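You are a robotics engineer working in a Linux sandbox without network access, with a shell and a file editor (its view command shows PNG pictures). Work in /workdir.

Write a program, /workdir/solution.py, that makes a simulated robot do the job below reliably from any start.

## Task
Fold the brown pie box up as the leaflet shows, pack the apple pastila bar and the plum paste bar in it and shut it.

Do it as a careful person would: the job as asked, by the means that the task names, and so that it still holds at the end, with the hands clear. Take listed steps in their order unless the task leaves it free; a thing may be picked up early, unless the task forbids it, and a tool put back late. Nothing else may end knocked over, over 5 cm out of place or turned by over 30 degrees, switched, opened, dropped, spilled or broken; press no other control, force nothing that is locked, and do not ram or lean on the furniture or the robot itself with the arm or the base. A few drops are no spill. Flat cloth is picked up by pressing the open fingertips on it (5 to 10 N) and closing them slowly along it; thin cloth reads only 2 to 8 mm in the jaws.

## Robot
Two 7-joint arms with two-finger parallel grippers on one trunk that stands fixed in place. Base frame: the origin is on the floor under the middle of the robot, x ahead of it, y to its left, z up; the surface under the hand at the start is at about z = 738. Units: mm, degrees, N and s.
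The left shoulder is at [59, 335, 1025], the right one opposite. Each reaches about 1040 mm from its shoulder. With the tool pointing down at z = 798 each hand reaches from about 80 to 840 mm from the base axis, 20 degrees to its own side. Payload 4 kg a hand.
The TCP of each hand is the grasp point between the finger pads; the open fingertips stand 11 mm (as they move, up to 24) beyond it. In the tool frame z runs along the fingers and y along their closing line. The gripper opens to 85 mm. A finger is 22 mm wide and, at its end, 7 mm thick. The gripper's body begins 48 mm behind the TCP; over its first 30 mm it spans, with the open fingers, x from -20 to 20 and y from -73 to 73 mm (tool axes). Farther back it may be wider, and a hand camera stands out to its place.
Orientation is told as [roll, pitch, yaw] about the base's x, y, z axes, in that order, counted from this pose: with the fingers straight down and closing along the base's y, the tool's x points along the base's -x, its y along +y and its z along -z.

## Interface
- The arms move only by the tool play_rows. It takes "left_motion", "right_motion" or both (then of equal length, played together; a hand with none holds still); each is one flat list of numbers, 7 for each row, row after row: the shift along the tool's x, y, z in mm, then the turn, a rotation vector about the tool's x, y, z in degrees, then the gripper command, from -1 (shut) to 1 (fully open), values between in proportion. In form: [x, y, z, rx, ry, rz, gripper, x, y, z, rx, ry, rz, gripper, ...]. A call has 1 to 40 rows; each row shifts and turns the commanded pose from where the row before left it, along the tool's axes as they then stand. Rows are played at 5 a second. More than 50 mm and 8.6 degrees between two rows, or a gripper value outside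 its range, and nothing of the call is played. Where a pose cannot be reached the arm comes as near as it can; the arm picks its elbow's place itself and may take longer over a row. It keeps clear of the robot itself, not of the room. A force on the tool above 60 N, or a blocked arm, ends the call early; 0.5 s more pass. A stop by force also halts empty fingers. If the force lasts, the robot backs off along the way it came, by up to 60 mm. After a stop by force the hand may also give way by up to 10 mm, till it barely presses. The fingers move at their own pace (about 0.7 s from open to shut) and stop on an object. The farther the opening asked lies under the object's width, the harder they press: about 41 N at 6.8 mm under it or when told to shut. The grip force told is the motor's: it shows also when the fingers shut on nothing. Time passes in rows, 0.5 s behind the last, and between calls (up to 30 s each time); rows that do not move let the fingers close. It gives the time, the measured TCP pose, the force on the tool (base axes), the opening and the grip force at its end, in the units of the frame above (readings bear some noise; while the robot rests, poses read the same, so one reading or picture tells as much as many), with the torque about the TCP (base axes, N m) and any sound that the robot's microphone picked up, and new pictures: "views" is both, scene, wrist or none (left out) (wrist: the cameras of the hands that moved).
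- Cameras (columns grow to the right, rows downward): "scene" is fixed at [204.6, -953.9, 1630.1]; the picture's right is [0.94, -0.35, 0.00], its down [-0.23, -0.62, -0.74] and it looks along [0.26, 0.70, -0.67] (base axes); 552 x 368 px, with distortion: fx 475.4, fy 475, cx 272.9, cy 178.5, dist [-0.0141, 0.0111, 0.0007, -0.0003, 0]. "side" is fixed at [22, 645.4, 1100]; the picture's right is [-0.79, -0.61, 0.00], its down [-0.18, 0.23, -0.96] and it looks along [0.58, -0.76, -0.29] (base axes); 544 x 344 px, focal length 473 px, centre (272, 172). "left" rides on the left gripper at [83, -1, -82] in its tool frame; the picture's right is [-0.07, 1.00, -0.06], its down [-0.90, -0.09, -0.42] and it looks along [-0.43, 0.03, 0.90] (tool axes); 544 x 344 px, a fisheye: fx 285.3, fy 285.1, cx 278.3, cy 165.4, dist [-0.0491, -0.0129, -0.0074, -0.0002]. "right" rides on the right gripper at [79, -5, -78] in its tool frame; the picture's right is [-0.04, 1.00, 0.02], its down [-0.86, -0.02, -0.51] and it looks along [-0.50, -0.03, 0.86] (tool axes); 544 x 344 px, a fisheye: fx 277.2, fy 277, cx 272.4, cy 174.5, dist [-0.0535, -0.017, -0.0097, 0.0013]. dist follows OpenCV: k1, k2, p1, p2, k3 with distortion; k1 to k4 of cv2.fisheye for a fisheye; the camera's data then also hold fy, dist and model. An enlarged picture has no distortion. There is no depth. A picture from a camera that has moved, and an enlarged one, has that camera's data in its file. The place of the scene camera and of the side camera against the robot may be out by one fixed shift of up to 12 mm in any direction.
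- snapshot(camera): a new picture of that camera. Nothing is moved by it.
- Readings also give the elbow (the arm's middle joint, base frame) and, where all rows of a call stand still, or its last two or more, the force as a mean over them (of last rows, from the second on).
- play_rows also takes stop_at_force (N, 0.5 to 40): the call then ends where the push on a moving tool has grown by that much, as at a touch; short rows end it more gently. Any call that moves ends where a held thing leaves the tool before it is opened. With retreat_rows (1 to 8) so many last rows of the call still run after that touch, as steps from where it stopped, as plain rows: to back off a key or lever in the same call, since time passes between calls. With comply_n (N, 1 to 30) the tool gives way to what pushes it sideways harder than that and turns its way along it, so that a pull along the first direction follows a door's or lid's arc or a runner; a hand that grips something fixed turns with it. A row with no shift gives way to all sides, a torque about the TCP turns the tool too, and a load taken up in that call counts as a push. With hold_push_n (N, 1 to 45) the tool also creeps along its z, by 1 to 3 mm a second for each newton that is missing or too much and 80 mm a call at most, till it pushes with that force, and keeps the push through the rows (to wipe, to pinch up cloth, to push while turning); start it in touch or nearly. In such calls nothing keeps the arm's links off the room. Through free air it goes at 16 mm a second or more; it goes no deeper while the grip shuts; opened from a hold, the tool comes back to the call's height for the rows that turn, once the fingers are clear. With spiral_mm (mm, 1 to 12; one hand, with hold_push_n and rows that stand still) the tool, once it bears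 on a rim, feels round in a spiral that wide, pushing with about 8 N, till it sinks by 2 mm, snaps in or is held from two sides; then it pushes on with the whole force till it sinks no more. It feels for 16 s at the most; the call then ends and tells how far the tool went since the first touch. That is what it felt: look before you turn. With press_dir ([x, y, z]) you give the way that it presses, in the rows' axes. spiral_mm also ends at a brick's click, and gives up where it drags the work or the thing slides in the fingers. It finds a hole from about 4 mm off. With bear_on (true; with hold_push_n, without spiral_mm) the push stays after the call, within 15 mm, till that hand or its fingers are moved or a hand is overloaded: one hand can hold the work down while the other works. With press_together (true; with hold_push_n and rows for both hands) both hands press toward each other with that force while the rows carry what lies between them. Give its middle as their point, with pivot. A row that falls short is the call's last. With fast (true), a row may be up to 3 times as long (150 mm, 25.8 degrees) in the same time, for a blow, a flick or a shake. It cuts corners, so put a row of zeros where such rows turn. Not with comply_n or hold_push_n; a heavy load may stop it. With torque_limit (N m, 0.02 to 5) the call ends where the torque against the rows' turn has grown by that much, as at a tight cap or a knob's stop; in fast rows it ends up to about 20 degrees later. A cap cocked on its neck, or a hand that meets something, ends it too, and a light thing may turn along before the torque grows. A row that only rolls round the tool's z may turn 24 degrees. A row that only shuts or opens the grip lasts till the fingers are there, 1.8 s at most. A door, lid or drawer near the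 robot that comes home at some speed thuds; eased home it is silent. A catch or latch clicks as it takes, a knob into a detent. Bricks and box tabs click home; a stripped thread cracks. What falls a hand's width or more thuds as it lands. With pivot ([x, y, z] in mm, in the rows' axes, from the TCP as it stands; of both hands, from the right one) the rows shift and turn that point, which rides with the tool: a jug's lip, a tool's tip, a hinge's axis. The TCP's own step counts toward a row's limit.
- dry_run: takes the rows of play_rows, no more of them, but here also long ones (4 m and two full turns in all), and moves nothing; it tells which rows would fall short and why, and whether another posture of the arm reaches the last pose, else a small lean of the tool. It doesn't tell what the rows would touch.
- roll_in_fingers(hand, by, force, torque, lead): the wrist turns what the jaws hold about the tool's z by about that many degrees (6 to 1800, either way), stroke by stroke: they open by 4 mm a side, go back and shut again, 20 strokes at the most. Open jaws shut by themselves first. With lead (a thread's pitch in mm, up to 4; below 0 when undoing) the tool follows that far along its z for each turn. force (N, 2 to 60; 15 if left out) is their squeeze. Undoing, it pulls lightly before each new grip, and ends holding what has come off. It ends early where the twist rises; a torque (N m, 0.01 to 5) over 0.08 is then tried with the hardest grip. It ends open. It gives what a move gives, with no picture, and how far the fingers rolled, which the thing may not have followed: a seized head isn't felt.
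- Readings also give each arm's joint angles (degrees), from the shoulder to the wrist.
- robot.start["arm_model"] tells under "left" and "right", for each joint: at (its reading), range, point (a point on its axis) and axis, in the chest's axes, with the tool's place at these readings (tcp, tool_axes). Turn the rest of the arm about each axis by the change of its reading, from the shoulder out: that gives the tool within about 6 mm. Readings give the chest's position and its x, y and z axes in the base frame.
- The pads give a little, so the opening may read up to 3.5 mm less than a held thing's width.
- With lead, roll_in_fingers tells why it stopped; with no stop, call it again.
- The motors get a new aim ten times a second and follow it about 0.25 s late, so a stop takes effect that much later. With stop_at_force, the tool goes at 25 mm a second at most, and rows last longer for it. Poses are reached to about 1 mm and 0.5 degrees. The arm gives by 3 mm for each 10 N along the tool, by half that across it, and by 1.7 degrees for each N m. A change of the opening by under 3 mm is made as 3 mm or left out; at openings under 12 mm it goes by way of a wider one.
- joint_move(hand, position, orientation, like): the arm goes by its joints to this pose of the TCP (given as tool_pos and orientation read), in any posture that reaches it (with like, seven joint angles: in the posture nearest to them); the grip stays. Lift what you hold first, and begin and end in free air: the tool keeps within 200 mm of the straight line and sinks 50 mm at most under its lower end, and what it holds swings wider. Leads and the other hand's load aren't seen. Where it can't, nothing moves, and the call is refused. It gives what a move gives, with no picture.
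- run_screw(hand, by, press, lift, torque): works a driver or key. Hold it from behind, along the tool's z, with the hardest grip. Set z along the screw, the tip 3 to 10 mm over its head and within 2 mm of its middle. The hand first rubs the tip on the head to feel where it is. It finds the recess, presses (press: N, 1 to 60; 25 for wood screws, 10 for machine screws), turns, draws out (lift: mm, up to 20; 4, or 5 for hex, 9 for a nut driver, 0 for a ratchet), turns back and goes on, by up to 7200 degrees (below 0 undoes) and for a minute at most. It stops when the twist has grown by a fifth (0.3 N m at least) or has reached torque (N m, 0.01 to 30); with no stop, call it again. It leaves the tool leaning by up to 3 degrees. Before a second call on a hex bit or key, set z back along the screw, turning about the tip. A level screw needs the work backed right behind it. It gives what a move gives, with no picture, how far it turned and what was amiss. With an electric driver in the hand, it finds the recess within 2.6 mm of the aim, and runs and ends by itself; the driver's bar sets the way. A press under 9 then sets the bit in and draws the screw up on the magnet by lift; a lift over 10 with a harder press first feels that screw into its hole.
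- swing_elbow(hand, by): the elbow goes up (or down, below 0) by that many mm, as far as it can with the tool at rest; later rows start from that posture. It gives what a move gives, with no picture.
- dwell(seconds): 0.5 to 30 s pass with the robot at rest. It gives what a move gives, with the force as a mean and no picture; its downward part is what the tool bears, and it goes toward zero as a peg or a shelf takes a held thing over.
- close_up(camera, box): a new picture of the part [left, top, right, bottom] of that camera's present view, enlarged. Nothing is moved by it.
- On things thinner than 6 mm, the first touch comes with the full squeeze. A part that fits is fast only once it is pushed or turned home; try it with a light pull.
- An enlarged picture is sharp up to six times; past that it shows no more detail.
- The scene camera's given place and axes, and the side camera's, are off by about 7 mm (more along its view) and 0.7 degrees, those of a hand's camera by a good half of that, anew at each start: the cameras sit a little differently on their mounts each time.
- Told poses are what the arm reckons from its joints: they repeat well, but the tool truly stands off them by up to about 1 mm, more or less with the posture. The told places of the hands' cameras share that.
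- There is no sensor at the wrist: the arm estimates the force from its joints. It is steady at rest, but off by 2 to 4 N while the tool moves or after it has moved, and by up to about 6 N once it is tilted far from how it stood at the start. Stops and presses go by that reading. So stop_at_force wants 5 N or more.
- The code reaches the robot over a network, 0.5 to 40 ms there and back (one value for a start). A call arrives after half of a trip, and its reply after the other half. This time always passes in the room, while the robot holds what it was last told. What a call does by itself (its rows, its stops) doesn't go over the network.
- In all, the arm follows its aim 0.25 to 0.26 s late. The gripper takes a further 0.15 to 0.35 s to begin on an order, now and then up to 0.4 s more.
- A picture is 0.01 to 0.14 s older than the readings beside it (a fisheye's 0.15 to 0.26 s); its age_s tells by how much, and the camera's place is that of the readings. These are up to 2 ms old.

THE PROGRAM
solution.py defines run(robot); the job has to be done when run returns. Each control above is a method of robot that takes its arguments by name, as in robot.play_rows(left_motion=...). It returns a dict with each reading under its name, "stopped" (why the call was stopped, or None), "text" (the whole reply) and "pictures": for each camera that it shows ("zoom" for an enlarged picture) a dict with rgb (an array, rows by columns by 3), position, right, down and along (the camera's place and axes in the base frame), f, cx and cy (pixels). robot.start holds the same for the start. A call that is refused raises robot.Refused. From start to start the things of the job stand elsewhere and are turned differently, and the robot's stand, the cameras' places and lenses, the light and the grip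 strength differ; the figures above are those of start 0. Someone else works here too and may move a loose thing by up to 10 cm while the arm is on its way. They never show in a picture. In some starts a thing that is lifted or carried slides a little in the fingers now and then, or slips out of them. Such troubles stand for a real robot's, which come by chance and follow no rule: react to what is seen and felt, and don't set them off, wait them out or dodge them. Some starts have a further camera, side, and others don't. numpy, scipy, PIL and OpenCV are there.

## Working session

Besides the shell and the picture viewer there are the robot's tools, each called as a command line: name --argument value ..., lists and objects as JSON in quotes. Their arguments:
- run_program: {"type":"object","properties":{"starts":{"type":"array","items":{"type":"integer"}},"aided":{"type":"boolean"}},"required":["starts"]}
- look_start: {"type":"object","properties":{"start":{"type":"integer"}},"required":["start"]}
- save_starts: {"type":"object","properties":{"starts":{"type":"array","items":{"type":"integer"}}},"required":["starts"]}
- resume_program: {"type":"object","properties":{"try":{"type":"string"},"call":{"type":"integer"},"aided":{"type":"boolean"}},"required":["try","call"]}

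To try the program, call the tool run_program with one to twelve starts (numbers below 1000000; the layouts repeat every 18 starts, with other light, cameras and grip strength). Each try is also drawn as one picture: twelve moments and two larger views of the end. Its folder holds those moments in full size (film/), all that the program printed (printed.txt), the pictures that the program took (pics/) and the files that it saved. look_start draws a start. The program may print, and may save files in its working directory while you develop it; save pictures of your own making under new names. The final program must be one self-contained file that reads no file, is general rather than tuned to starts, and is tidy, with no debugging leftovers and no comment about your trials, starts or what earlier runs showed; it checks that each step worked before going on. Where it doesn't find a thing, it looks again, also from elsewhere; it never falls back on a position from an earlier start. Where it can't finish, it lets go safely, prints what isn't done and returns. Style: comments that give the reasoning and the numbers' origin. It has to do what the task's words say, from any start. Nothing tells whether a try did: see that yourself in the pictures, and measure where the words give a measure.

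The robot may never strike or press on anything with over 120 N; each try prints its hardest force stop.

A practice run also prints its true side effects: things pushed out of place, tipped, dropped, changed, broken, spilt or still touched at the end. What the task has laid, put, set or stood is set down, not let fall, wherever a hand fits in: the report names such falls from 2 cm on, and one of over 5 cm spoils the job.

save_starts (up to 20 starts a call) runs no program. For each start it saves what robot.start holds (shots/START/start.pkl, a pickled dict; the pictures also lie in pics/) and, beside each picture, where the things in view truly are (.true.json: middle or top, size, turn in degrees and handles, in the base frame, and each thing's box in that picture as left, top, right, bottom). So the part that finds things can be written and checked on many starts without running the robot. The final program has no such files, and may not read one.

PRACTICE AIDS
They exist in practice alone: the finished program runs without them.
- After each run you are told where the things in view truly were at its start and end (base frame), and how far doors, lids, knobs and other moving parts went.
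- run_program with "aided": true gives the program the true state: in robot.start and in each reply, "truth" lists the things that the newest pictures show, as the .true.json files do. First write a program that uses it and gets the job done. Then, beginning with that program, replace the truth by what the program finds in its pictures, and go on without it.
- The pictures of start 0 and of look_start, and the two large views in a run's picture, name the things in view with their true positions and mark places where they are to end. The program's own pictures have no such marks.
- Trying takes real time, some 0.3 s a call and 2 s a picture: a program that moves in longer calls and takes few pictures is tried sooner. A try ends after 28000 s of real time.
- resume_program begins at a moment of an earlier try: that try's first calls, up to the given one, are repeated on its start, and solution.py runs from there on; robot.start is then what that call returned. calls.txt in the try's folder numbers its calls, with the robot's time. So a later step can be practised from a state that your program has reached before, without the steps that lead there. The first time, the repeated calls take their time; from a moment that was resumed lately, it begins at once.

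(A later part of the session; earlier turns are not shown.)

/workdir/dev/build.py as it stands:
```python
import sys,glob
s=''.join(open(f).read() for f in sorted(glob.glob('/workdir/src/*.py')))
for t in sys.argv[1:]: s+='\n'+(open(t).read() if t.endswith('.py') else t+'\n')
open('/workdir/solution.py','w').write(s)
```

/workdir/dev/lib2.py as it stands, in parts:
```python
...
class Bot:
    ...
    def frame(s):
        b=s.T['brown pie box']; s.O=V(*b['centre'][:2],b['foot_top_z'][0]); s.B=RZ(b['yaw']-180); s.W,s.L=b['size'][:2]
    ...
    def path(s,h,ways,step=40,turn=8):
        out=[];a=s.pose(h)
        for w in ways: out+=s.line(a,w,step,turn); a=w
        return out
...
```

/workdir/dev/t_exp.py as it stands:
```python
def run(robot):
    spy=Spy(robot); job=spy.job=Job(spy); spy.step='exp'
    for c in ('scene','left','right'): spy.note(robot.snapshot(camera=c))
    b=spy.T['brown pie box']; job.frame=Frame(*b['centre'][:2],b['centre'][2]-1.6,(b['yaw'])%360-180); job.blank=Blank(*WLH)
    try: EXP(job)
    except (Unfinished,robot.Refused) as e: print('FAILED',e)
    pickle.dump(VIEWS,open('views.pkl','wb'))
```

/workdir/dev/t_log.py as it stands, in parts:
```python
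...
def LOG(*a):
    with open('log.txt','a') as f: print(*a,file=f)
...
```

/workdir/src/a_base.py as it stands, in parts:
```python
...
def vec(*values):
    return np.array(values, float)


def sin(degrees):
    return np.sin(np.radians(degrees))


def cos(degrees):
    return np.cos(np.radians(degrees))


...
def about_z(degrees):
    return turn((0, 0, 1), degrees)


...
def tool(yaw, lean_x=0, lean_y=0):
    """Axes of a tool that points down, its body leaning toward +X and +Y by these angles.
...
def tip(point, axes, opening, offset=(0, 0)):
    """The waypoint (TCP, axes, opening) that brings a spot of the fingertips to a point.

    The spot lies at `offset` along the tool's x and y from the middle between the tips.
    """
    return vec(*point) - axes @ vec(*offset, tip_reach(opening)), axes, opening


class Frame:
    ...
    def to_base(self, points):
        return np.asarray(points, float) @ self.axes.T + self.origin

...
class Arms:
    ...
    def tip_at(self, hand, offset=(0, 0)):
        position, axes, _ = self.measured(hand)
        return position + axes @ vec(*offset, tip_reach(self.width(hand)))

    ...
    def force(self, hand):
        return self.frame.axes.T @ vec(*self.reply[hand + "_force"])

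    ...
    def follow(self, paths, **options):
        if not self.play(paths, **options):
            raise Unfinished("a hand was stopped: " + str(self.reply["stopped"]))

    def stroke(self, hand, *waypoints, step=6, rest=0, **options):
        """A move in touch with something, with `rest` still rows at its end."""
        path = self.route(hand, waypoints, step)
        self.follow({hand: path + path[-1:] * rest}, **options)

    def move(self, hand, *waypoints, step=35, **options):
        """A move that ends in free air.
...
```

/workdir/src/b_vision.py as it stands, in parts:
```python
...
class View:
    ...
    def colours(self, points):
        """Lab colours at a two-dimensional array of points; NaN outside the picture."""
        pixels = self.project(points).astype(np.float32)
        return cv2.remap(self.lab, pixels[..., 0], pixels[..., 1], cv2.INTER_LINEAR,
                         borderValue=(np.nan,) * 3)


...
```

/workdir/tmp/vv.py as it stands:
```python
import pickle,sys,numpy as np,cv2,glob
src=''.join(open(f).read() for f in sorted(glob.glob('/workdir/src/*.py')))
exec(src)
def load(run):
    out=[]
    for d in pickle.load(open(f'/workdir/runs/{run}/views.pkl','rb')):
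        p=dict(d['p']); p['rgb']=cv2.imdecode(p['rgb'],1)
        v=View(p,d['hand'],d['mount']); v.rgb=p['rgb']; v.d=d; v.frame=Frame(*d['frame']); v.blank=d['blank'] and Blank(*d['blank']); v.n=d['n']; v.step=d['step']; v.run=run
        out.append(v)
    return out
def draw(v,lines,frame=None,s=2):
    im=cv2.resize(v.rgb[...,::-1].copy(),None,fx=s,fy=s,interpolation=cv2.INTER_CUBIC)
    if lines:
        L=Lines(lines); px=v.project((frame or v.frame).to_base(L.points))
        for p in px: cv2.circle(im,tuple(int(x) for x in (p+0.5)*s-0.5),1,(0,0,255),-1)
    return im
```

```bash
cd /workdir && cat > tmp/w1.py <<'E'
import sys; sys.path.insert(0,'tmp')
from vv import *
import os
rows=[];strips=[]
for d in sorted(glob.glob('runs/0[5-7]*')):
    r=os.path.basename(d)
    if r<'057' or not os.path.exists(d+'/views.pkl'): continue
    try: vs=load(r)
    except Exception as e: continue
    for v in vs:
        if v.step!='square_wings': continue
        b=v.blank; offsets=np.arange(-15,36); o=r
        for side,nm in (1,'left'),(-1,'right'):
            pts=[[vec(0,-b.front-b.height-al,1.5)+(side*(b.wing_crease+out),0,b.wing) for al in np.arange(55,b.lid-25)] for out in offsets]
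            L=v.colours(v.frame.to_base(pts))[...,0]
            rip=ndimage.gaussian_filter1d(L,1,axis=1)-ndimage.gaussian_filter1d(L,4,axis=1)
            m=np.nan_to_num(np.median(abs(rip),axis=1)); a=v.d['T'][f'brown pie box {nm} lid wing']['now']
            o+=f' | {a:4.0f} at {offsets[m.argmax()]:3d} max {m.max():4.1f} ratio {m.max()/np.median(m):4.1f} in {m[offsets<13].max():4.1f}/{m[offsets<13].max()/np.median(m):4.1f}'
        print(o)
E
python3 tmp/w1.py
```

```text
067_start14 |   94 at  -3 max  8.7 ratio 38.9 in  8.7/38.9 |   94 at   0 max  6.7 ratio 27.7 in  6.7/27.7
068_start36 |   93 at  -1 max  7.4 ratio 72.8 in  7.4/72.8 |   94 at  -1 max  6.4 ratio 53.2 in  6.4/53.2
068_start37 |   93 at   0 max  8.5 ratio 39.8 in  8.5/39.8 |   94 at  -4 max  6.0 ratio 25.3 in  6.0/25.3
068_start38 |   95 at  -3 max  7.2 ratio 27.6 in  7.2/27.6 |   95 at  -1 max  7.6 ratio 23.7 in  7.6/23.7
068_start38 |  100 at  -8 max  7.0 ratio  inf in  7.0/ inf |   93 at   0 max  7.5 ratio 27.6 in  7.5/27.6
068_start40 |   94 at  -2 max  5.6 ratio 32.2 in  5.6/32.2 |   94 at   0 max  4.6 ratio 26.8 in  4.6/26.8
068_start40 |   99 at  -6 max  5.7 ratio 31.4 in  5.7/31.4 |  100 at  -4 max  5.1 ratio 31.0 in  5.1/31.0
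068_start41 |   95 at  -4 max  6.8 ratio  inf in  6.8/ inf |   95 at   1 max  7.1 ratio 26.0 in  7.1/26.0
068_start42 |   94 at  -4 max  6.2 ratio 17.1 in  6.2/17.1 |   95 at  -1 max  4.6 ratio 16.6 in  4.6/16.6
068_start43 |   95 at  -2 max  6.1 ratio 30.4 in  6.1/30.4 |   95 at  -3 max  5.4 ratio 19.3 in  5.4/19.3
068_start45 |   93 at   2 max  8.6 ratio 28.1 in  8.6/28.1 |   93 at   3 max  6.7 ratio 21.5 in  6.7/21.5
069_start45 |   56 at  25 max  4.2 ratio  9.2 in  0.8/ 1.7 |   56 at  27 max  4.1 ratio 10.7 in  0.5/ 1.3
069_start45 |   93 at   0 max  8.8 ratio 25.5 in  8.8/25.5 |   56 at  26 max  2.7 ratio  6.5 in  0.6/ 1.4
069_start45 |   93 at   0 max  8.2 ratio 22.6 in  8.2/22.6 |   91 at   4 max  6.7 ratio 18.2 in  6.7/18.2
071_start39 |   94 at  -2 max  7.2 ratio 21.4 in  7.2/21.4 |   94 at  -1 max  6.1 ratio 13.8 in  6.1/13.8
071_start42 |   94 at  -1 max  4.7 ratio 12.5 in  4.7/12.5 |   94 at  -6 max  3.5 ratio 12.3 in  3.5/12.3
071_start44 |   94 at  -3 max  9.3 ratio 27.9 in  9.3/27.9 |   94 at   1 max  7.1 ratio 22.1 in  7.1/22.1
071_start46 |   94 at  -4 max  8.6 ratio 37.7 in  8.6/37.7 |   95 at  -3 max  7.5 ratio 31.2 in  7.5/31.2
071_start47 |   95 at  -3 max  4.5 ratio 14.7 in  4.5/14.7 |   95 at   0 max  3.8 ratio 16.2 in  3.8/16.2
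071_start48 |   94 at  -5 max  5.0 ratio 16.3 in  5.0/16.3 |   95 at  -1 max  3.5 ratio 11.8 in  3.5/11.8
071_start49 |   88 at  -1 max  6.6 ratio 30.2 in  6.6/30.2 |   94 at   1 max  5.3 ratio 36.5 in  5.3/36.5
071_start50 |   95 at  -3 max  5.5 ratio 30.9 in  5.5/30.9 |   95 at  -2 max  5.6 ratio 44.5 in  5.6/44.5
071_start51 |   94 at  -4 max  4.6 ratio 25.8 in  4.6/25.8 |   95 at   2 max  4.5 ratio 26.0 in  4.5/26.0
071_start53 |   94 at  -3 max  6.1 ratio 23.9 in  6.1/23.9 |   94 at  -4 max  6.1 ratio 30.5 in  6.1/30.5
073_start111 |   94 at  -2 max  6.8 ratio 22.6 in  6.8/22.6 |   94 at   0 max  7.1 ratio 23.6 in  7.1/23.6
073_start117 |   56 at  23 max  6.0 ratio 16.7 in  0.5/ 1.4 |   56 at  35 max  0.7 ratio  1.8 in  0.7/ 1.8
073_start117 |   88 at  -2 max  8.4 ratio 31.7 in  8.4/31.7 |   94 at   5 max  8.6 ratio 26.4 in  8.6/26.4/workdir/tmp/w1.py:18: RuntimeWarning: divide by zero encountered in scalar divide
  o+=f' | {a:4.0f} at {offsets[m.argmax()]:3d} max {m.max():4.1f} ratio {m.max()/np.median(m):4.1f} in {m[offsets<13].max():4.1f}/{m[offsets<13].max()/np.median(m):4.1f}'
```

```bash
cd /workdir && for d in runs/06[89]_* runs/07[013]_*; do [ -f $d/log.txt ] || continue; echo "${d:5} $(grep 'lift_edge+23' $d/log.txt | sed -E 's/.*\| ([lr]) p\[[^]]*\] e\[[^]]*\] (F\[[^]]*\]) g[0-9.]*(\/[0-9]*) \|/\1\2\3/; s/brown.*//' | cut -c1-44| tr '\n' ';')"; done; sed -n '/== fold_sides/,/== fold_ears/p' runs/073_start117/log.txt | cut -c1-160;  sed -n '/== raise_front/,/== place_tray/p' runs/073_start117/log.txt | cut -c1-160
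```

```text
068_start36 rF[-9 -1 0]/20 ns=32 ;rF[2 0 1]/19 fs=5 ;rF[1 1 1]/20 fs=9;rF[7 0 2]/19 fs=48;lF[-1 8 2]/20 fw=2 wt=22 iw=16;
068_start37 rF[-0 0 -0]/21 ns=2 ;rF[-9 2 -0]/21 ns=32;rF[8 -1 1]/21 fs=37 ;lF[-2 11 -1]/20 fw=3 wt=18 iw=15;
068_start38 rF[-10 -2 2]/36 ns=35;rF[8 -1 1]/36 fs=37;lF[-1 7 6]/36 wt=18 iw=28;
068_start39 rF[-8 -1 2]/34 ns=31 ;rF[8 -1 2]/30 fs=37;
068_start40 rF[-11 -1 1]/25 ns=32;rF[9 -1 -0]/23 fs=36 ;lF[-4 9 2]/22 fw=2 wt=23 iw=15;
068_start41 rF[-11 -1 -0]/28 ns=33;rF[8 -1 -1]/34 fs=34;lF[1 10 3]/34 wt=21 iw=17;
068_start42 rF[-0 0 0]/22 ns=2 ;rF[-9 0 1]/22 ns=34 ;rF[8 0 0]/20 fs=36;lF[-1 9 4]/19 wt=27 iw=18;
068_start43 rF[-9 -1 -2]/21 ns=35;rF[7 -2 -2]/32 fs=35;lF[-3 9 4]/32 wt=18 iw=28;
068_start45 rF[-9 0 -2]/30 ns=34;rF[9 1 -3]/30 fs=34;lF[-0 -0 -2]/30;lF[-2 10 5]/27 wt=29 iw=15;
069_start45 
070_start36 
071_start39 rF[-8 -1 2]/34 ns=33;rF[8 -0 1]/34 fs=36;lF[0 8 6]/34 wt=17 iw=31;
071_start42 rF[-9 1 1]/20 ns=32 ;rF[1 0 -2]/22 fs=4;rF[1 0 -1]/22 fs=7;rF[6 -0 -0]/22 fs=48 ;lF[-2 9 4]/19 wt=29 iw=16;
071_start44 rF[-10 -1 4]/27 ns=35;rF[9 -0 2]/25 fs=36;lF[-1 10 7]/24 wt=20 iw=27;
071_start46 rF[-9 -1 2]/18 ns=35;rF[8 -1 0]/17 fs=35 ;lF[-0 9 3]/17 wt=28 iw=16;
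071_start47 rF[-8 -0 2]/29 ns=35;rF[7 -0 2]/28 fs=37;lF[-1 8 4]/29 wt=18 iw=28;
071_start48 rF[-10 2 -0]/33 ns=31;rF[8 -2 2]/33 fs=37 ;lF[2 8 2]/24 wt=26 iw=18;
071_start49 rF[-2 0 0]/22 ns=8;rF[9 1 1]/21 fs=38 ;lF[-0 11 2]/20 fw=6 wt=15 iw=14;
071_start50 rF[-10 -1 -0]/25 ns=33;rF[8 1 -2]/24 fs=37;lF[1 8 1]/25 wt=29 iw=16;
071_start51 rF[-9 -1 1]/21 ns=33;rF[9 0 2]/24 fs=37;lF[-3 10 4]/28 wt=17 iw=30;
071_start53 rF[-9 2 0]/18 ns=34;rF[8 -2 -0]/18 fs=36;lF[0 6 3]/17 wt=20 iw=25;
073_start109 rF[-2 1 0]/18;rF[-2 2 -0]/18 ;rF[-2 1 -2]/18;
073_start111 rF[-9 -0 0]/17 ns=32;rF[5 0 1]/20 fs=38;lF[1 7 2]/20 fw=2 wt=23 iw=16;
073_start117 rF[-10 -2 1]/20 ns=33 ;rF[1 0 2]/20 fs=10;lF[-2 11 1]/16 fw=5 wt=19 iw=15 ;
== fold_sides
34 lift_edge+16 | r p[-145 -34 9] e[0 -0 -0] F[0 1 2] g0.0/20 |
35 lift_edge+17 | r p[-145 -33 1] e[1 -0 3] F[0 1 10] g0.0/20 |
36 lift_edge+19 | r p[-135 -33 1] e[-6 0 2] F[-8 -1 8] g0.0/20 |
37 lift_edge+23 | r p[-124 -36 27] e[-4 -2 -2] F[-10 -2 1] g0.0/20 | ns=33 brown[2 0 3 0 0]
38 lift_edge+25 | r p[-148 -34 23] e[3 -0 -0] F[2 1 2] g0.0/20 | ns=10
39 fold_side+20 | r p[-112 -33 37] e[-5 0 2] F[-9 -0 9] g0.0/20 | ns=64
40 fold_side+22 | r p[-60 -33 25] e[-3 0 4] F[-5 -1 9] g0.0/20 | ns=138 nfe=-5 nbe=-5
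41 fold_side+26 | r p[-52 -33 13] e[0 -0 2] F[-6 -2 28] g0.0/20 | ns=161 nfe=-79 nbe=-78
42 fold_side+28 | r p[-115 -34 88] e[-2 -0 -12] F[0 2 1] g0.0/20 | ns=86 nfe=-38 nbe=-38
43 look_down+2 | r p[-38 -142 189] e[0 -0 0] F[1 1 1] g85.2/0 |
   fit [ 537.4 -216.7  743.6] -9.1 [] 0.61
   fit [ 546.3 -218.2  743.6] -9.3 [] 0.97
44 lift_edge+16 | r p[145 -33 9] e[-0 1 -0] F[1 1 1] g0.0/19 |
45 lift_edge+17 | r p[145 -33 0] e[-1 -0 2] F[-0 -0 7] g0.0/19 |
46 lift_edge+19 | r p[134 -34 1] e[5 -1 2] F[11 1 2] g0.0/20 | brown[-1 1 3 -1 0]
47 lift_edge+23 | r p[120 -33 27] e[0 -0 -0] F[1 0 2] g0.0/20 | fs=10
48 lift_edge+25 | r p[150 -34 22] e[-0 -1 0] F[-1 0 2] g0.0/20 |
49 fold_side+20 | r p[112 -34 39] e[4 -0 4] F[7 1 4] g0.0/19 | fs=67
50 fold_side+22 | r p[62 -33 26] e[4 1 5] F[4 2 9] g0.0/20 | fs=137 ffe=-4 fbe=-4
51 fold_side+26 | r p[58 -32 12] e[5 1 1] F[1 -1 26] g0.0/20 | fs=160 ffe=-75 fbe=-74
52 fold_side+28 | r p[115 -33 87] e[2 0 -13] F[1 -0 2] g0.0/20 | fs=85 ffe=-34 fbe=-34
53 look_down+2 | r p[-38 -142 188] e[0 -0 -0] F[0 1 0] g85.2/0 |
   fit [ 545.  -218.1  743.6] -9.7 [] 0.9
   fit [ 545.  -218.1  743.6] -9.7 [] 0.9
== fold_ears
== raise_front
89 hold+2 | r p[-0 -19 75] e[-0 0 -0] F[2 0 1] g0.0/22 |
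90 hold+3 | r p[-0 -20 9] e[-0 -0 -0] F[0 0 1] g0.0/22 |
91 press+3 | r p[0 -20 8] e[0 -0 -2] F[-1 1 41] g0.0/17 | fw=0
92 press+3 | l p[17 155 10] e[-3 4 1] F[1 0 2] g0.0/22 |
93 release+4 | l p[19 159 85] e[-1 8 0] F[1 2 1] g0.0/22 |
94 look_down+2 | l p[-28 140 119] e[0 -0 0] F[-0 1 -0] g85.2/0 |
   fit [ 541.4 -213.1  743.6] -9.4 [] 0.96
   fit [ 541.3 -213.1  743.6] -9.4 [] 0.96
95 lift_edge+16 | l p[-1 188 8] e[-1 0 -1] F[0 1 -0] g0.0/16 |
96 lift_edge+17 | l p[0 188 4] e[0 -0 6] F[-3 4 8] g0.0/17 |
97 lift_edge+19 | l p[1 178 4] e[1 6 2] F[-1 8 1] g0.0/17 |
98 lift_edge+23 | l p[1 165 39] e[1 7 1] F[-2 11 1] g0.0/16 | fw=5 wt=19 iw=15 brown[-0 -1 3 -1 0]
99 lift_edge+25 | l p[1 192 28] e[1 -1 1] F[-0 2 -1] g0.0/17 | fw=-0 wt=4 iw=0
100 raise_front+21 | l p[-0 147 36] e[0 -0 0] F[-0 1 -0] g70.8/0 |
101 raise_front+22 | l p[-1 148 11] e[0 1 3] F[-1 2 6] g71.5/2 |
102 raise_front+23 | l p[-0 96 40] e[1 3 -1] F[2 6 3] g71.5/2 | fw=11 wt=46 iw=16
103 raise_front+27 | l p[-1 120 34] e[-1 -4 -1] F[3 -4 1] g2.9/22 | fw=14 wt=59
104 raise_front+30 | l p[-2 96 70] e[-2 -1 -9] F[1 -2 -12] g3.1/22 | fw=58 wt=25 iw=4 bw=2 brown[-1 -0 5 0 2]
105 raise_front+31 | l p[-3 107 58] e[-3 -7 -6] F[0 -10 -8] g3.1/22 | fw=46 wt=33 iw=10 bw=0 brown[-2 1 3 0 0]
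106 raise_front+32 | l p[-4 107 61] e[-3 -7 -6] F[-2 -1 1] g49.9/0 | fw=33 iw=5
107 raise_front+33 | l p[-0 124 121] e[0 0 -1] F[1 -2 -1] g49.6/0 | fw=30 wt=30
== roll_inner_wall
108 roll_inner_wall+16 | l p[-38 198 52] e[-0 -0 -0] F[-1 2 -1] g70.8/0 |
109 roll_inner_wall+18 | l p[-38 61 39] e[-1 -2 2] F[-2 -3 6] g39.1/3 | ns=90 fs=90 nfe=90 ffe=89 fw=87 wt=95 iw=16
110 roll_inner_wall+18 | l p[-37 63 28] e[2 1 4] F[1 2 7] g22.3/3 | fw=89 wt=98 iw=57
111 roll_inner_wall+24 | l p[-38 65 27] e[1 -3 -2] F[5 -6 -5] g19.6/20 | wt=94 iw=66
112 roll_inner_wall+24 | l p[-38 65 27] e[1 -3 -1] F[5 -6 -0] g19.2/20 |
113 roll_inner_wall+24 | l p[-38 65 27] e[1 -3 -1] F[3 -4 -0] g19.2/19 |
114 roll_inner_wall+24 | l p[-38 65 27] e[1 -3 -3] F[4 -5 -3] g19.2/20 | iw=68
115 roll_inner_wall+24 | l p[-38 69 29] e[1 1 -3] F[4 -1 -5] g9.6/24 | wt=70 iw=110
== lock_tabs
116 lock_tabs+3 | l p[-38 69 29] e[0 0 0] F[0 -1 -2] g9.2/23 |
117 press+3 | r p[-6 -21 9] e[-4 -1 -0] F[2 2 1] g0.0/22 |
118 release+4 | r p[-2 -23 99] e[-0 -3 0] F[1 -0 1] g0.0/22 |
119 lock_tabs+6 | r p[60 73 63] e[1 0 -1] F[-0 0 2] g0.0/22 |
120 lock_tabs+9 | l p[-37 70 29] e[0 1 -0] F[2 1 -0] g9.6/4 |
121 press+3 | r p[60 70 52] e[1 -3 -12] F[2 -1 30] g0.0/17 | wt=95 iw=86 heard: click, click
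122 lock_tabs+18 | l p[-38 70 30] e[0 1 1] F[2 0 -1] g14.4/0 |
123 press+3 | r p[60 67 49] e[1 -8 -15] F[3 -3 24] g0.0/17 | brown[-1 2 4 0 2]
124 lock_tabs+20 | l p[-38 70 30] e[-0 1 1] F[1 2 -0] g9.6/27 |
125 press+3 | r p[56 64 50] e[-2 -10 -14] F[1 -1 0] g0.0/22 | brown[-1 1 3 0 0]
126 release+4 | r p[58 62 75] e[-1 -12 -14] F[2 -1 0] g0.0/22 |
127 lock_tabs+22 | r p[58 -58 105] e[0 -0 1] F[3 2 -0] g0.0/22 |
== place_tray
```

```bash
cd /workdir && cat > tmp/e1.py <<'E'
WLH=142,165,50
def EXP(self):
  for side in -1,1:
    hand='right'; length=self.blank.height; axes=tool(90); nm='ns' if side<0 else 'fs'
    crease = vec(side * self.blank.side, self.blank.front - 105, 0); outward=vec(side,0,0)
    back = (0, -7 * np.sign(outward @ axes[:, 1]))
    def at(out, z): return tip(crease + outward * out + (0, 0, z), axes, 0, back)
    def reached():
        point = self.tip_at(hand, back) - crease; a=self.robot.angles()[nm]
        LOG('     ',round(point @ outward,2), round(point[2],2),self.force(hand).round(1),a,'d',round(49*sin(a)-point[2]-0.6,2)); return point @ outward, point[2]
    self.move(hand, at(length + 9, 100), at(length + 9, 9))
    for angles in ((0,2,4,6,8,10,12,*[13]*10,10,7,4,2), (0, 0, *range(0, 37, 3))):
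        self.stroke(hand, at(length + 9, -2), step=3, rest=1)
        table = reached()[1]
        self.stroke(hand, at(length - 8, table - 2), step=3, rest=1)
        radius = reached()[0]
        swing = [at(length - 8 + radius * (cos(a) - 1), table + radius * sin(a)) for a in angles]
        if angles[-1]<30: self.follow({hand: swing[:-4]}); reached(); self.follow({hand: swing[-4:]})
        else: self.follow({hand: swing}, hold_push_n=11, press_dir=(-outward @ axes).tolist())
        reached()
    self.move(hand, at(length + 14, table + 22), step=6); reached()
    self.move(hand, at(length + 14, 100))
E
python3 dev/build.py dev/t_log.py dev/t_exp.py tmp/e1.py
```

```text
(no output)
```

resume_program --try "073_start109" --call 33 --aided true

```text
start 109: the program ran to its end; ended at 166 s after 23 calls; force stops 0; side effects: pie box is still touched; picture: runs/087_start109/film.png
truly, at the start (base frame, mm): brown pie box middle [605.0, -243.0, 743.0], turned 147.0 degrees; apple pastila bar middle [727.0, 136.0, 762.0], turned -122.0 degrees; brown pie box inside top [604.0, -245.0, 744.0], turned 147.0 degrees; plum paste bar middle [769.0, 92.0, 762.0], turned -124.0 degrees; brown pie box right back ear middle [467.0, -280.0, 743.0], turned to 0.0 degrees (shut 90.0, open 0.0); brown pie box right side middle [526.0, -191.0, 743.0], turned to -0.0 degrees (shut 90.0, open 0.0); brown pie box back wall middle [547.0, -333.0, 743.0], turned to -0.0 degrees (shut 90.0, open 0.0); brown pie box right lid wing middle [418.0, -374.0, 743.0], turned to 0.0 degrees (shut 90.0, open 0.0); brown pie box lid middle [491.0, -418.0, 743.0], turned to 0.0 degrees (shut 90.0, open 0.0); brown pie box right front ear middle [584.0, -103.0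, 743.0], turned to -0.0 degrees (shut 90.0, open 0.0); brown pie box left back ear middle [627.0, -385.0, 743.0], turned to 0.0 degrees (shut 90.0, open 0.0); brown pie box left side middle [685.0, -296.0, 743.0], turned to -0.0 degrees (shut 90.0, open 0.0); brown pie box front wall middle [664.0, -154.0, 743.0], turned to -0.0 degrees (shut 90.0, open 0.0); brown pie box left lid wing middle [560.0, -467.0, 743.0], turned to 0.0 degrees (shut 90.0, open 0.0); brown pie box wall top middle [680.0, -131.0, 743.0], turned to -0.0 degrees (shut 90.0, open 0.0); brown pie box lid flap middle [437.0, -499.0, 743.0], turned to 0.0 degrees (shut 90.0, open 0.0)
truly, at the end (base frame, mm): brown pie box middle [576.0, -238.0, 743.0], turned 166.0 degrees; apple pastila bar middle [727.0, 136.0, 762.0], turned -122.0 degrees; brown pie box inside top [576.0, -240.0, 744.0], turned 166.0 degrees; plum paste bar middle [769.0, 92.0, 762.0], turned -124.0 degrees; brown pie box front wall middle [602.0, -134.0, 743.0], turned to 0.0 degrees (shut 90.0, open 0.0); brown pie box wall top middle [608.0, -107.0, 743.0], turned to 0.1 degrees (shut 90.0, open 0.0); brown pie box inner wall middle [615.0, -80.0, 743.0], turned to -0.0 degrees (shut 90.0, open 0.0); brown pie box left front ear middle [693.0, -158.0, 749.0], turned to 0.0 degrees (shut 90.0, open 0.0); brown pie box right front ear middle [509.0, -112.0, 743.0], turned to 0.0 degrees (shut 90.0, open 0.0); brown pie box left side middle [668.0, -261.0, 749.0], turned to 13.0 degrees (shut 90.0, open 0.0); brown pie box right side middle [483.0, -215.0, 743.0], turned to 0.0 degrees (shut 90.0, open 0.0); brown pie box left back ear middle [643.0, -364.0, 749.0], turned to 0.0 degrees (shut 90.0, open 0.0); brown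 pie box back wall middle [550.0, -342.0, 743.0], turned to 0.0 degrees (shut 90.0, open 0.0); brown pie box right back ear middle [458.0, -319.0, 743.0], turned to 0.0 degrees (shut 90.0, open 0.0); pie box leaflet middle [945.0, -250.0, 874.0], turned -99.0 degrees; brown pie box left lid wing middle [608.0, -464.0, 743.0], turned to 0.0 degrees (shut 90.0, open 0.0)
truly, parts that move: brown pie box right back ear turns from 90 (shut) to 0 (open) degrees: 0 at the start, 0 to 0 on the way, 0 at the end; brown pie box right side turns from 90 (shut) to 0 (open) degrees: -0 at the start, -0 to 9.3 on the way, 0 at the end; brown pie box back wall turns from 90 (shut) to 0 (open) degrees: -0 at the start, -0 to -0 on the way, 0 at the end; brown pie box right lid wing turns from 90 (shut) to 0 (open) degrees: 0 at the start, 0 to 0 on the way, 0 at the end; brown pie box lid turns from 90 (shut) to 0 (open) degrees: 0 at the start, 0 to 0 on the way, -0 at the end; brown pie box right front ear turns from 90 (shut) to 0 (open) degrees: -0 at the start, -0 to -0 on the way, 0 at the end; brown pie box left back ear turns from 90 (shut) to 0 (open) degrees: 0 at the start, 0 to 0 on the way, 0 at the end; brown pie box left side turns from 90 (shut) to 0 (open) degrees: -0 at the start, -0 to 37.4 on the way, 13 at the end
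```

```bash
cd /workdir && cut -c1-150 runs/087_*/log.txt
```

```text
1 EXP+9 | r p[-136 -21 10] e[1 1 1] F[-1 1 -1] g0.0/18 |
2 EXP+11 | r p[-137 -23 -1] e[-0 -0 1] F[-3 -1 5] g0.0/18 |
      59.07 -0.61 [-3.2 -0.9  5.3] 0.0 d 0.01
3 EXP+13 | r p[-125 -22 -1] e[-5 1 2] F[-10 1 6] g0.0/17 |
      47.21 -0.57 [-10.4   0.8   6.3] -0.0 d -0.03
4 EXP+16 | r p[-124 -23 7] e[-5 -0 -3] F[-9 2 -3] g0.0/18 | ns=9
      46.11 7.2 [-9.2  2.1 -2.9] 9.3 d 0.12
5 EXP+16 | r p[-125 -23 0] e[-4 0 -1] F[-8 1 0] g0.0/18 | ns=1
      46.6 0.02 [-8.1  0.9  0.2] 0.7 d -0.02
6 EXP+11 | r p[-135 -23 -1] e[2 -0 1] F[1 1 3] g0.0/18 |
      57.05 -0.57 [1. 1. 3.] 0.0 d -0.03
7 EXP+13 | r p[-125 -22 -1] e[-5 0 2] F[-10 1 5] g0.0/17 |
      46.88 -0.56 [-9.6  1.3  4.7] -0.0 d -0.04
8 EXP+17 | r p[-102 -23 27] e[9 -0 0] F[-2 2 0] g0.0/18 |
      24.12 27.5 [-2.2  1.9  0. ] 0.0 d -28.1
9 EXP+19 | r p[-133 -23 21] e[8 -0 -0] F[-2 1 -0] g0.0/18 |
      55.41 21.4 [-1.8  1.1 -0.3] 0.0 d -22.0
10 EXP+20 | r p[-142 -23 100] e[-0 -0 0] F[-1 1 -0] g0.0/18 |
11 EXP+9 | r p[137 -21 9] e[-0 1 0] F[-0 1 -0] g0.0/17 |
12 EXP+11 | r p[138 -22 -1] e[0 0 1] F[-1 2 2] g0.0/18 |
      59.55 -0.78 [-1.1  1.7  2. ] 0.0 d 0.18
13 EXP+13 | r p[126 -23 -1] e[6 -1 2] F[8 1 -0] g0.0/18 |
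      48.06 -0.68 [ 8.1  1.2 -0.4] 0.0 d 0.08
14 EXP+16 | r p[124 -24 10] e[5 -2 0] F[7 -0 -2] g0.0/18 | fs=13
      45.92 9.95 [ 7.4 -0.1 -2.4] 13.0 d 0.48
15 EXP+16 | r p[125 -24 2] e[5 -2 1] F[7 1 1] g0.0/18 | fs=4
      46.94 2.25 [6.8 0.8 0.9] 3.7 d 0.32
16 EXP+11 | r p[138 -23 -1] e[1 -0 1] F[-2 2 3] g0.0/17 | fs=0
      59.77 -0.87 [-2.2  2.   2.8] 0.1 d 0.36
17 EXP+13 | r p[125 -23 -1] e[5 -0 2] F[5 2 2] g0.0/18 |
      47.47 -0.75 [5.  1.8 2.4] 0.1 d 0.24
18 EXP+17 | r p[112 -25 29] e[1 -3 2] F[8 -0 1] g0.0/18 | fs=37 brown[-2 -0 2 -1 0]
      34.33 29.21 [ 7.9 -0.1  1. ] 37.4 d -0.05
19 EXP+19 | r p[137 -22 21] e[-5 0 -1] F[-2 2 -0] g0.0/18 | fs=13
      59.09 20.53 [-2.3  1.9 -0.2] 13.0 d -10.1
20 EXP+20 | r p[142 -22 100] e[0 0 0] F[-2 1 -1] g0.0/18 |
```

```bash
cd /workdir
cat > tmp/e1.py <<'E'
WLH=142,165,50
def EXP(self):
  for side in -1,1:
    hand='right'; length=self.blank.height; nm='ns' if side<0 else 'fs'
    crease = vec(side * self.blank.side, self.blank.front - 95, 0); outward=vec(side,0,0)
    back = (-9, 7 * side)
    def at(out, z, a=0): return tip(crease + outward * out + (0, 0, z), about_z(side*np.interp(a,(7,10),(10,0)))@tool(90,0,np.interp(a,(2,7),(0,-14))), 0, back)
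    def reached():
        point = self.tip_at(hand, back) - crease; a=self.robot.angles()[nm]
        LOG('     ',round(point @ outward,2), round(point[2],2),self.force(hand).round(1),a,'d',round(49*sin(a)-point[2]-0.6,2),'B',(self.tip_at(hand,(9,7*side))-crease).round(1)); return point @ outward, point[2]
    self.move(hand, at(length + 9, 100), at(length + 9, 9))
    self.stroke(hand, at(length + 9, -2), step=3, rest=1)
    table = reached()[1]
    self.stroke(hand, at(length - 8, table - 2), step=3, rest=1)
    radius = reached()[0]
    for angles in ((0, 0, *range(0,11),*range(12, 37, 3)),):
        swing = [at(length - 8 + radius * (cos(a) - 1), table + radius * sin(a),a) for a in angles]
        self.follow({hand: swing}, hold_push_n=10, press_dir=(-outward @ swing[0][1]).tolist())
        reached()
    self.move(hand, at(length + 14, table + 22,30), step=6); reached()
    self.move(hand, at(length + 14, 100))
E
python3 dev/build.py dev/t_log.py dev/t_exp.py tmp/e1.py
```

```text
(no output)
```

resume_program --try "073_start109" --call 33 --aided true

```text
start 109: the program ran to its end; ended at 151 s after 15 calls; force stops 0; side effects: pie box is still touched; picture: runs/088_start109/film.png
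truly, at the start (base frame, mm): brown pie box middle [605.0, -243.0, 743.0], turned 147.0 degrees; apple pastila bar middle [727.0, 136.0, 762.0], turned -122.0 degrees; brown pie box inside top [604.0, -245.0, 744.0], turned 147.0 degrees; plum paste bar middle [769.0, 92.0, 762.0], turned -124.0 degrees; brown pie box right back ear middle [467.0, -280.0, 743.0], turned to 0.0 degrees (shut 90.0, open 0.0); brown pie box right side middle [526.0, -191.0, 743.0], turned to -0.0 degrees (shut 90.0, open 0.0); brown pie box back wall middle [547.0, -333.0, 743.0], turned to -0.0 degrees (shut 90.0, open 0.0); brown pie box right lid wing middle [418.0, -374.0, 743.0], turned to 0.0 degrees (shut 90.0, open 0.0); brown pie box lid middle [491.0, -418.0, 743.0], turned to 0.0 degrees (shut 90.0, open 0.0); brown pie box right front ear middle [584.0, -103.0, 743.0], turned to -0.0 degrees (shut 90.0, open 0.0); brown pie box left back ear middle [627.0, -385.0, 743.0], turned to 0.0 degrees (shut 90.0, open 0.0); brown pie box left side middle [685.0, -296.0, 743.0], turned to -0.0 degrees (shut 90.0, open 0.0); brown pie box front wall middle [664.0, -154.0, 743.0], turned to -0.0 degrees (shut 90.0, open 0.0); brown pie box left lid wing middle [560.0, -467.0, 743.0], turned to 0.0 degrees (shut 90.0, open 0.0); brown pie box wall top middle [680.0, -131.0, 743.0], turned to -0.0 degrees (shut 90.0, open 0.0); brown pie box lid flap middle [437.0, -499.0, 743.0], turned to 0.0 degrees (shut 90.0, open 0.0)
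truly, at the end (base frame, mm): brown pie box middle [578.0, -238.0, 743.0], turned 167.0 degrees; apple pastila bar middle [727.0, 136.0, 762.0], turned -122.0 degrees; brown pie box inside top [577.0, -240.0, 744.0], turned 167.0 degrees; plum paste bar middle [769.0, 92.0, 762.0], turned -124.0 degrees; brown pie box front wall middle [602.0, -134.0, 743.0], turned to 0.0 degrees (shut 90.0, open 0.0); brown pie box wall top middle [608.0, -106.0, 743.0], turned to 0.1 degrees (shut 90.0, open 0.0); brown pie box inner wall middle [614.0, -79.0, 743.0], turned to -0.0 degrees (shut 90.0, open 0.0); brown pie box right front ear middle [508.0, -114.0, 745.0], turned to 0.0 degrees (shut 90.0, open 0.0); brown pie box left front ear middle [694.0, -156.0, 743.0], turned to 0.0 degrees (shut 90.0, open 0.0); brown pie box right side middle [485.0, -217.0, 745.0], turned to 5.0 degrees (shut 90.0, open 0.0); brown pie box left side middle [671.0, -259.0, 743.0], turned to -0.0 degrees (shut 90.0, open 0.0); brown pie box left back ear middle [647.0, -363.0, 743.0], turned to 0.0 degrees (shut 90.0, open 0.0); brown pie box back wall middle [554.0, -342.0, 743.0], turned to 0.0 degrees (shut 90.0, open 0.0); brown pie box right back ear middle [461.0, -321.0, 745.0], turned to 0.0 degrees (shut 90.0, open 0.0); pie box leaflet middle [945.0, -250.0, 874.0], turned -99.0 degrees; brown pie box left lid wing middle [613.0, -463.0, 743.0], turned to 0.0 degrees (shut 90.0, open 0.0)
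truly, parts that move: brown pie box right back ear turns from 90 (shut) to 0 (open) degrees: 0 at the start, 0 to 0 on the way, 0 at the end; brown pie box right side turns from 90 (shut) to 0 (open) degrees: -0 at the start, -0 to 22.9 on the way, 5 at the end; brown pie box back wall turns from 90 (shut) to 0 (open) degrees: -0 at the start, -0 to -0 on the way, 0 at the end; brown pie box right lid wing turns from 90 (shut) to 0 (open) degrees: 0 at the start, 0 to 0 on the way, 0 at the end; brown pie box lid turns from 90 (shut) to 0 (open) degrees: 0 at the start, 0 to 0 on the way, -0 at the end; brown pie box right front ear turns from 90 (shut) to 0 (open) degrees: -0 at the start, -0 to -0 on the way, 0 at the end; brown pie box left back ear turns from 90 (shut) to 0 (open) degrees: 0 at the start, 0 to 0 on the way, 0 at the end; brown pie box left side turns from 90 (shut) to 0 (open) degrees: -0 at the start, -0 to -0 on the way, -0 at the end
```

```bash
cd /workdir && cut -c1-150 runs/088_*/log.txt
```

```text
1 EXP+9 | r p[-138 -20 9] e[0 1 0] F[-1 1 0] g0.0/18 |
2 EXP+10 | r p[-138 -20 -1] e[1 1 1] F[-2 1 5] g0.0/18 |
      58.37 -0.65 [-1.7  0.5  4.9] 0.0 d 0.05 B [-61.6 -17.1  -0.6]
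3 EXP+12 | r p[-126 -20 -1] e[-4 1 2] F[-10 1 7] g0.0/17 |
      46.79 -0.65 [-10.4   1.3   7.4] -0.0 d 0.05 B [-49.9 -17.2  -0.6]
4 EXP+16 | r p[-119 -22 22] e[-7 -1 -2] F[-9 0 -1] g0.0/18 | ns=23 brown[2 0 2 1 0]
      40.69 24.33 [-9.5  0.5 -0.8] 22.9 d -5.87 B [-40.7 -18.2  20. ]
5 EXP+18 | r p[-143 -21 19] e[-1 0 0] F[-2 1 0] g0.0/18 | ns=5
      64.66 21.37 [-1.8  1.1  0.2] 5.0 d -17.7 B [-64.6 -17.3  17. ]
6 EXP+19 | r p[-143 -21 100] e[0 -0 -0] F[-2 2 -0] g0.0/18 |
7 EXP+9 | r p[138 -20 8] e[0 -0 -1] F[-1 2 1] g0.0/18 |
8 EXP+10 | r p[139 -20 -1] e[0 -0 1] F[-3 2 3] g0.0/18 |
      59.2 -0.91 [-2.5  2.   2.8] 0.0 d 0.31 B [ 62.3 -17.8  -0.9]
9 EXP+12 | r p[127 -20 -1] e[6 -0 2] F[8 2 1] g0.0/17 |
      48.01 -0.94 [8.4 1.6 0.6] 0.0 d 0.34 B [ 51.  -17.9  -0.9]
10 EXP+16 | r p[60 -13 26] e[-51 8 1] F[-2 1 -1] g0.0/18 | brown[0 0 2 0 0]
      -18.29 28.62 [-1.7  0.7 -0.7] -0.0 d -29.22 B [-18.3  -9.4  24.3]
11 EXP+18 | r p[91 -13 20] e[-51 8 2] F[-2 2 0] g0.0/18 |
      13.05 22.64 [-1.7  1.9  0.5] -0.0 d -23.24 B [13.1 -9.7 18.3]
12 EXP+19 | r p[143 -20 100] e[-0 -0 0] F[-2 1 -0] g0.0/18 |
```

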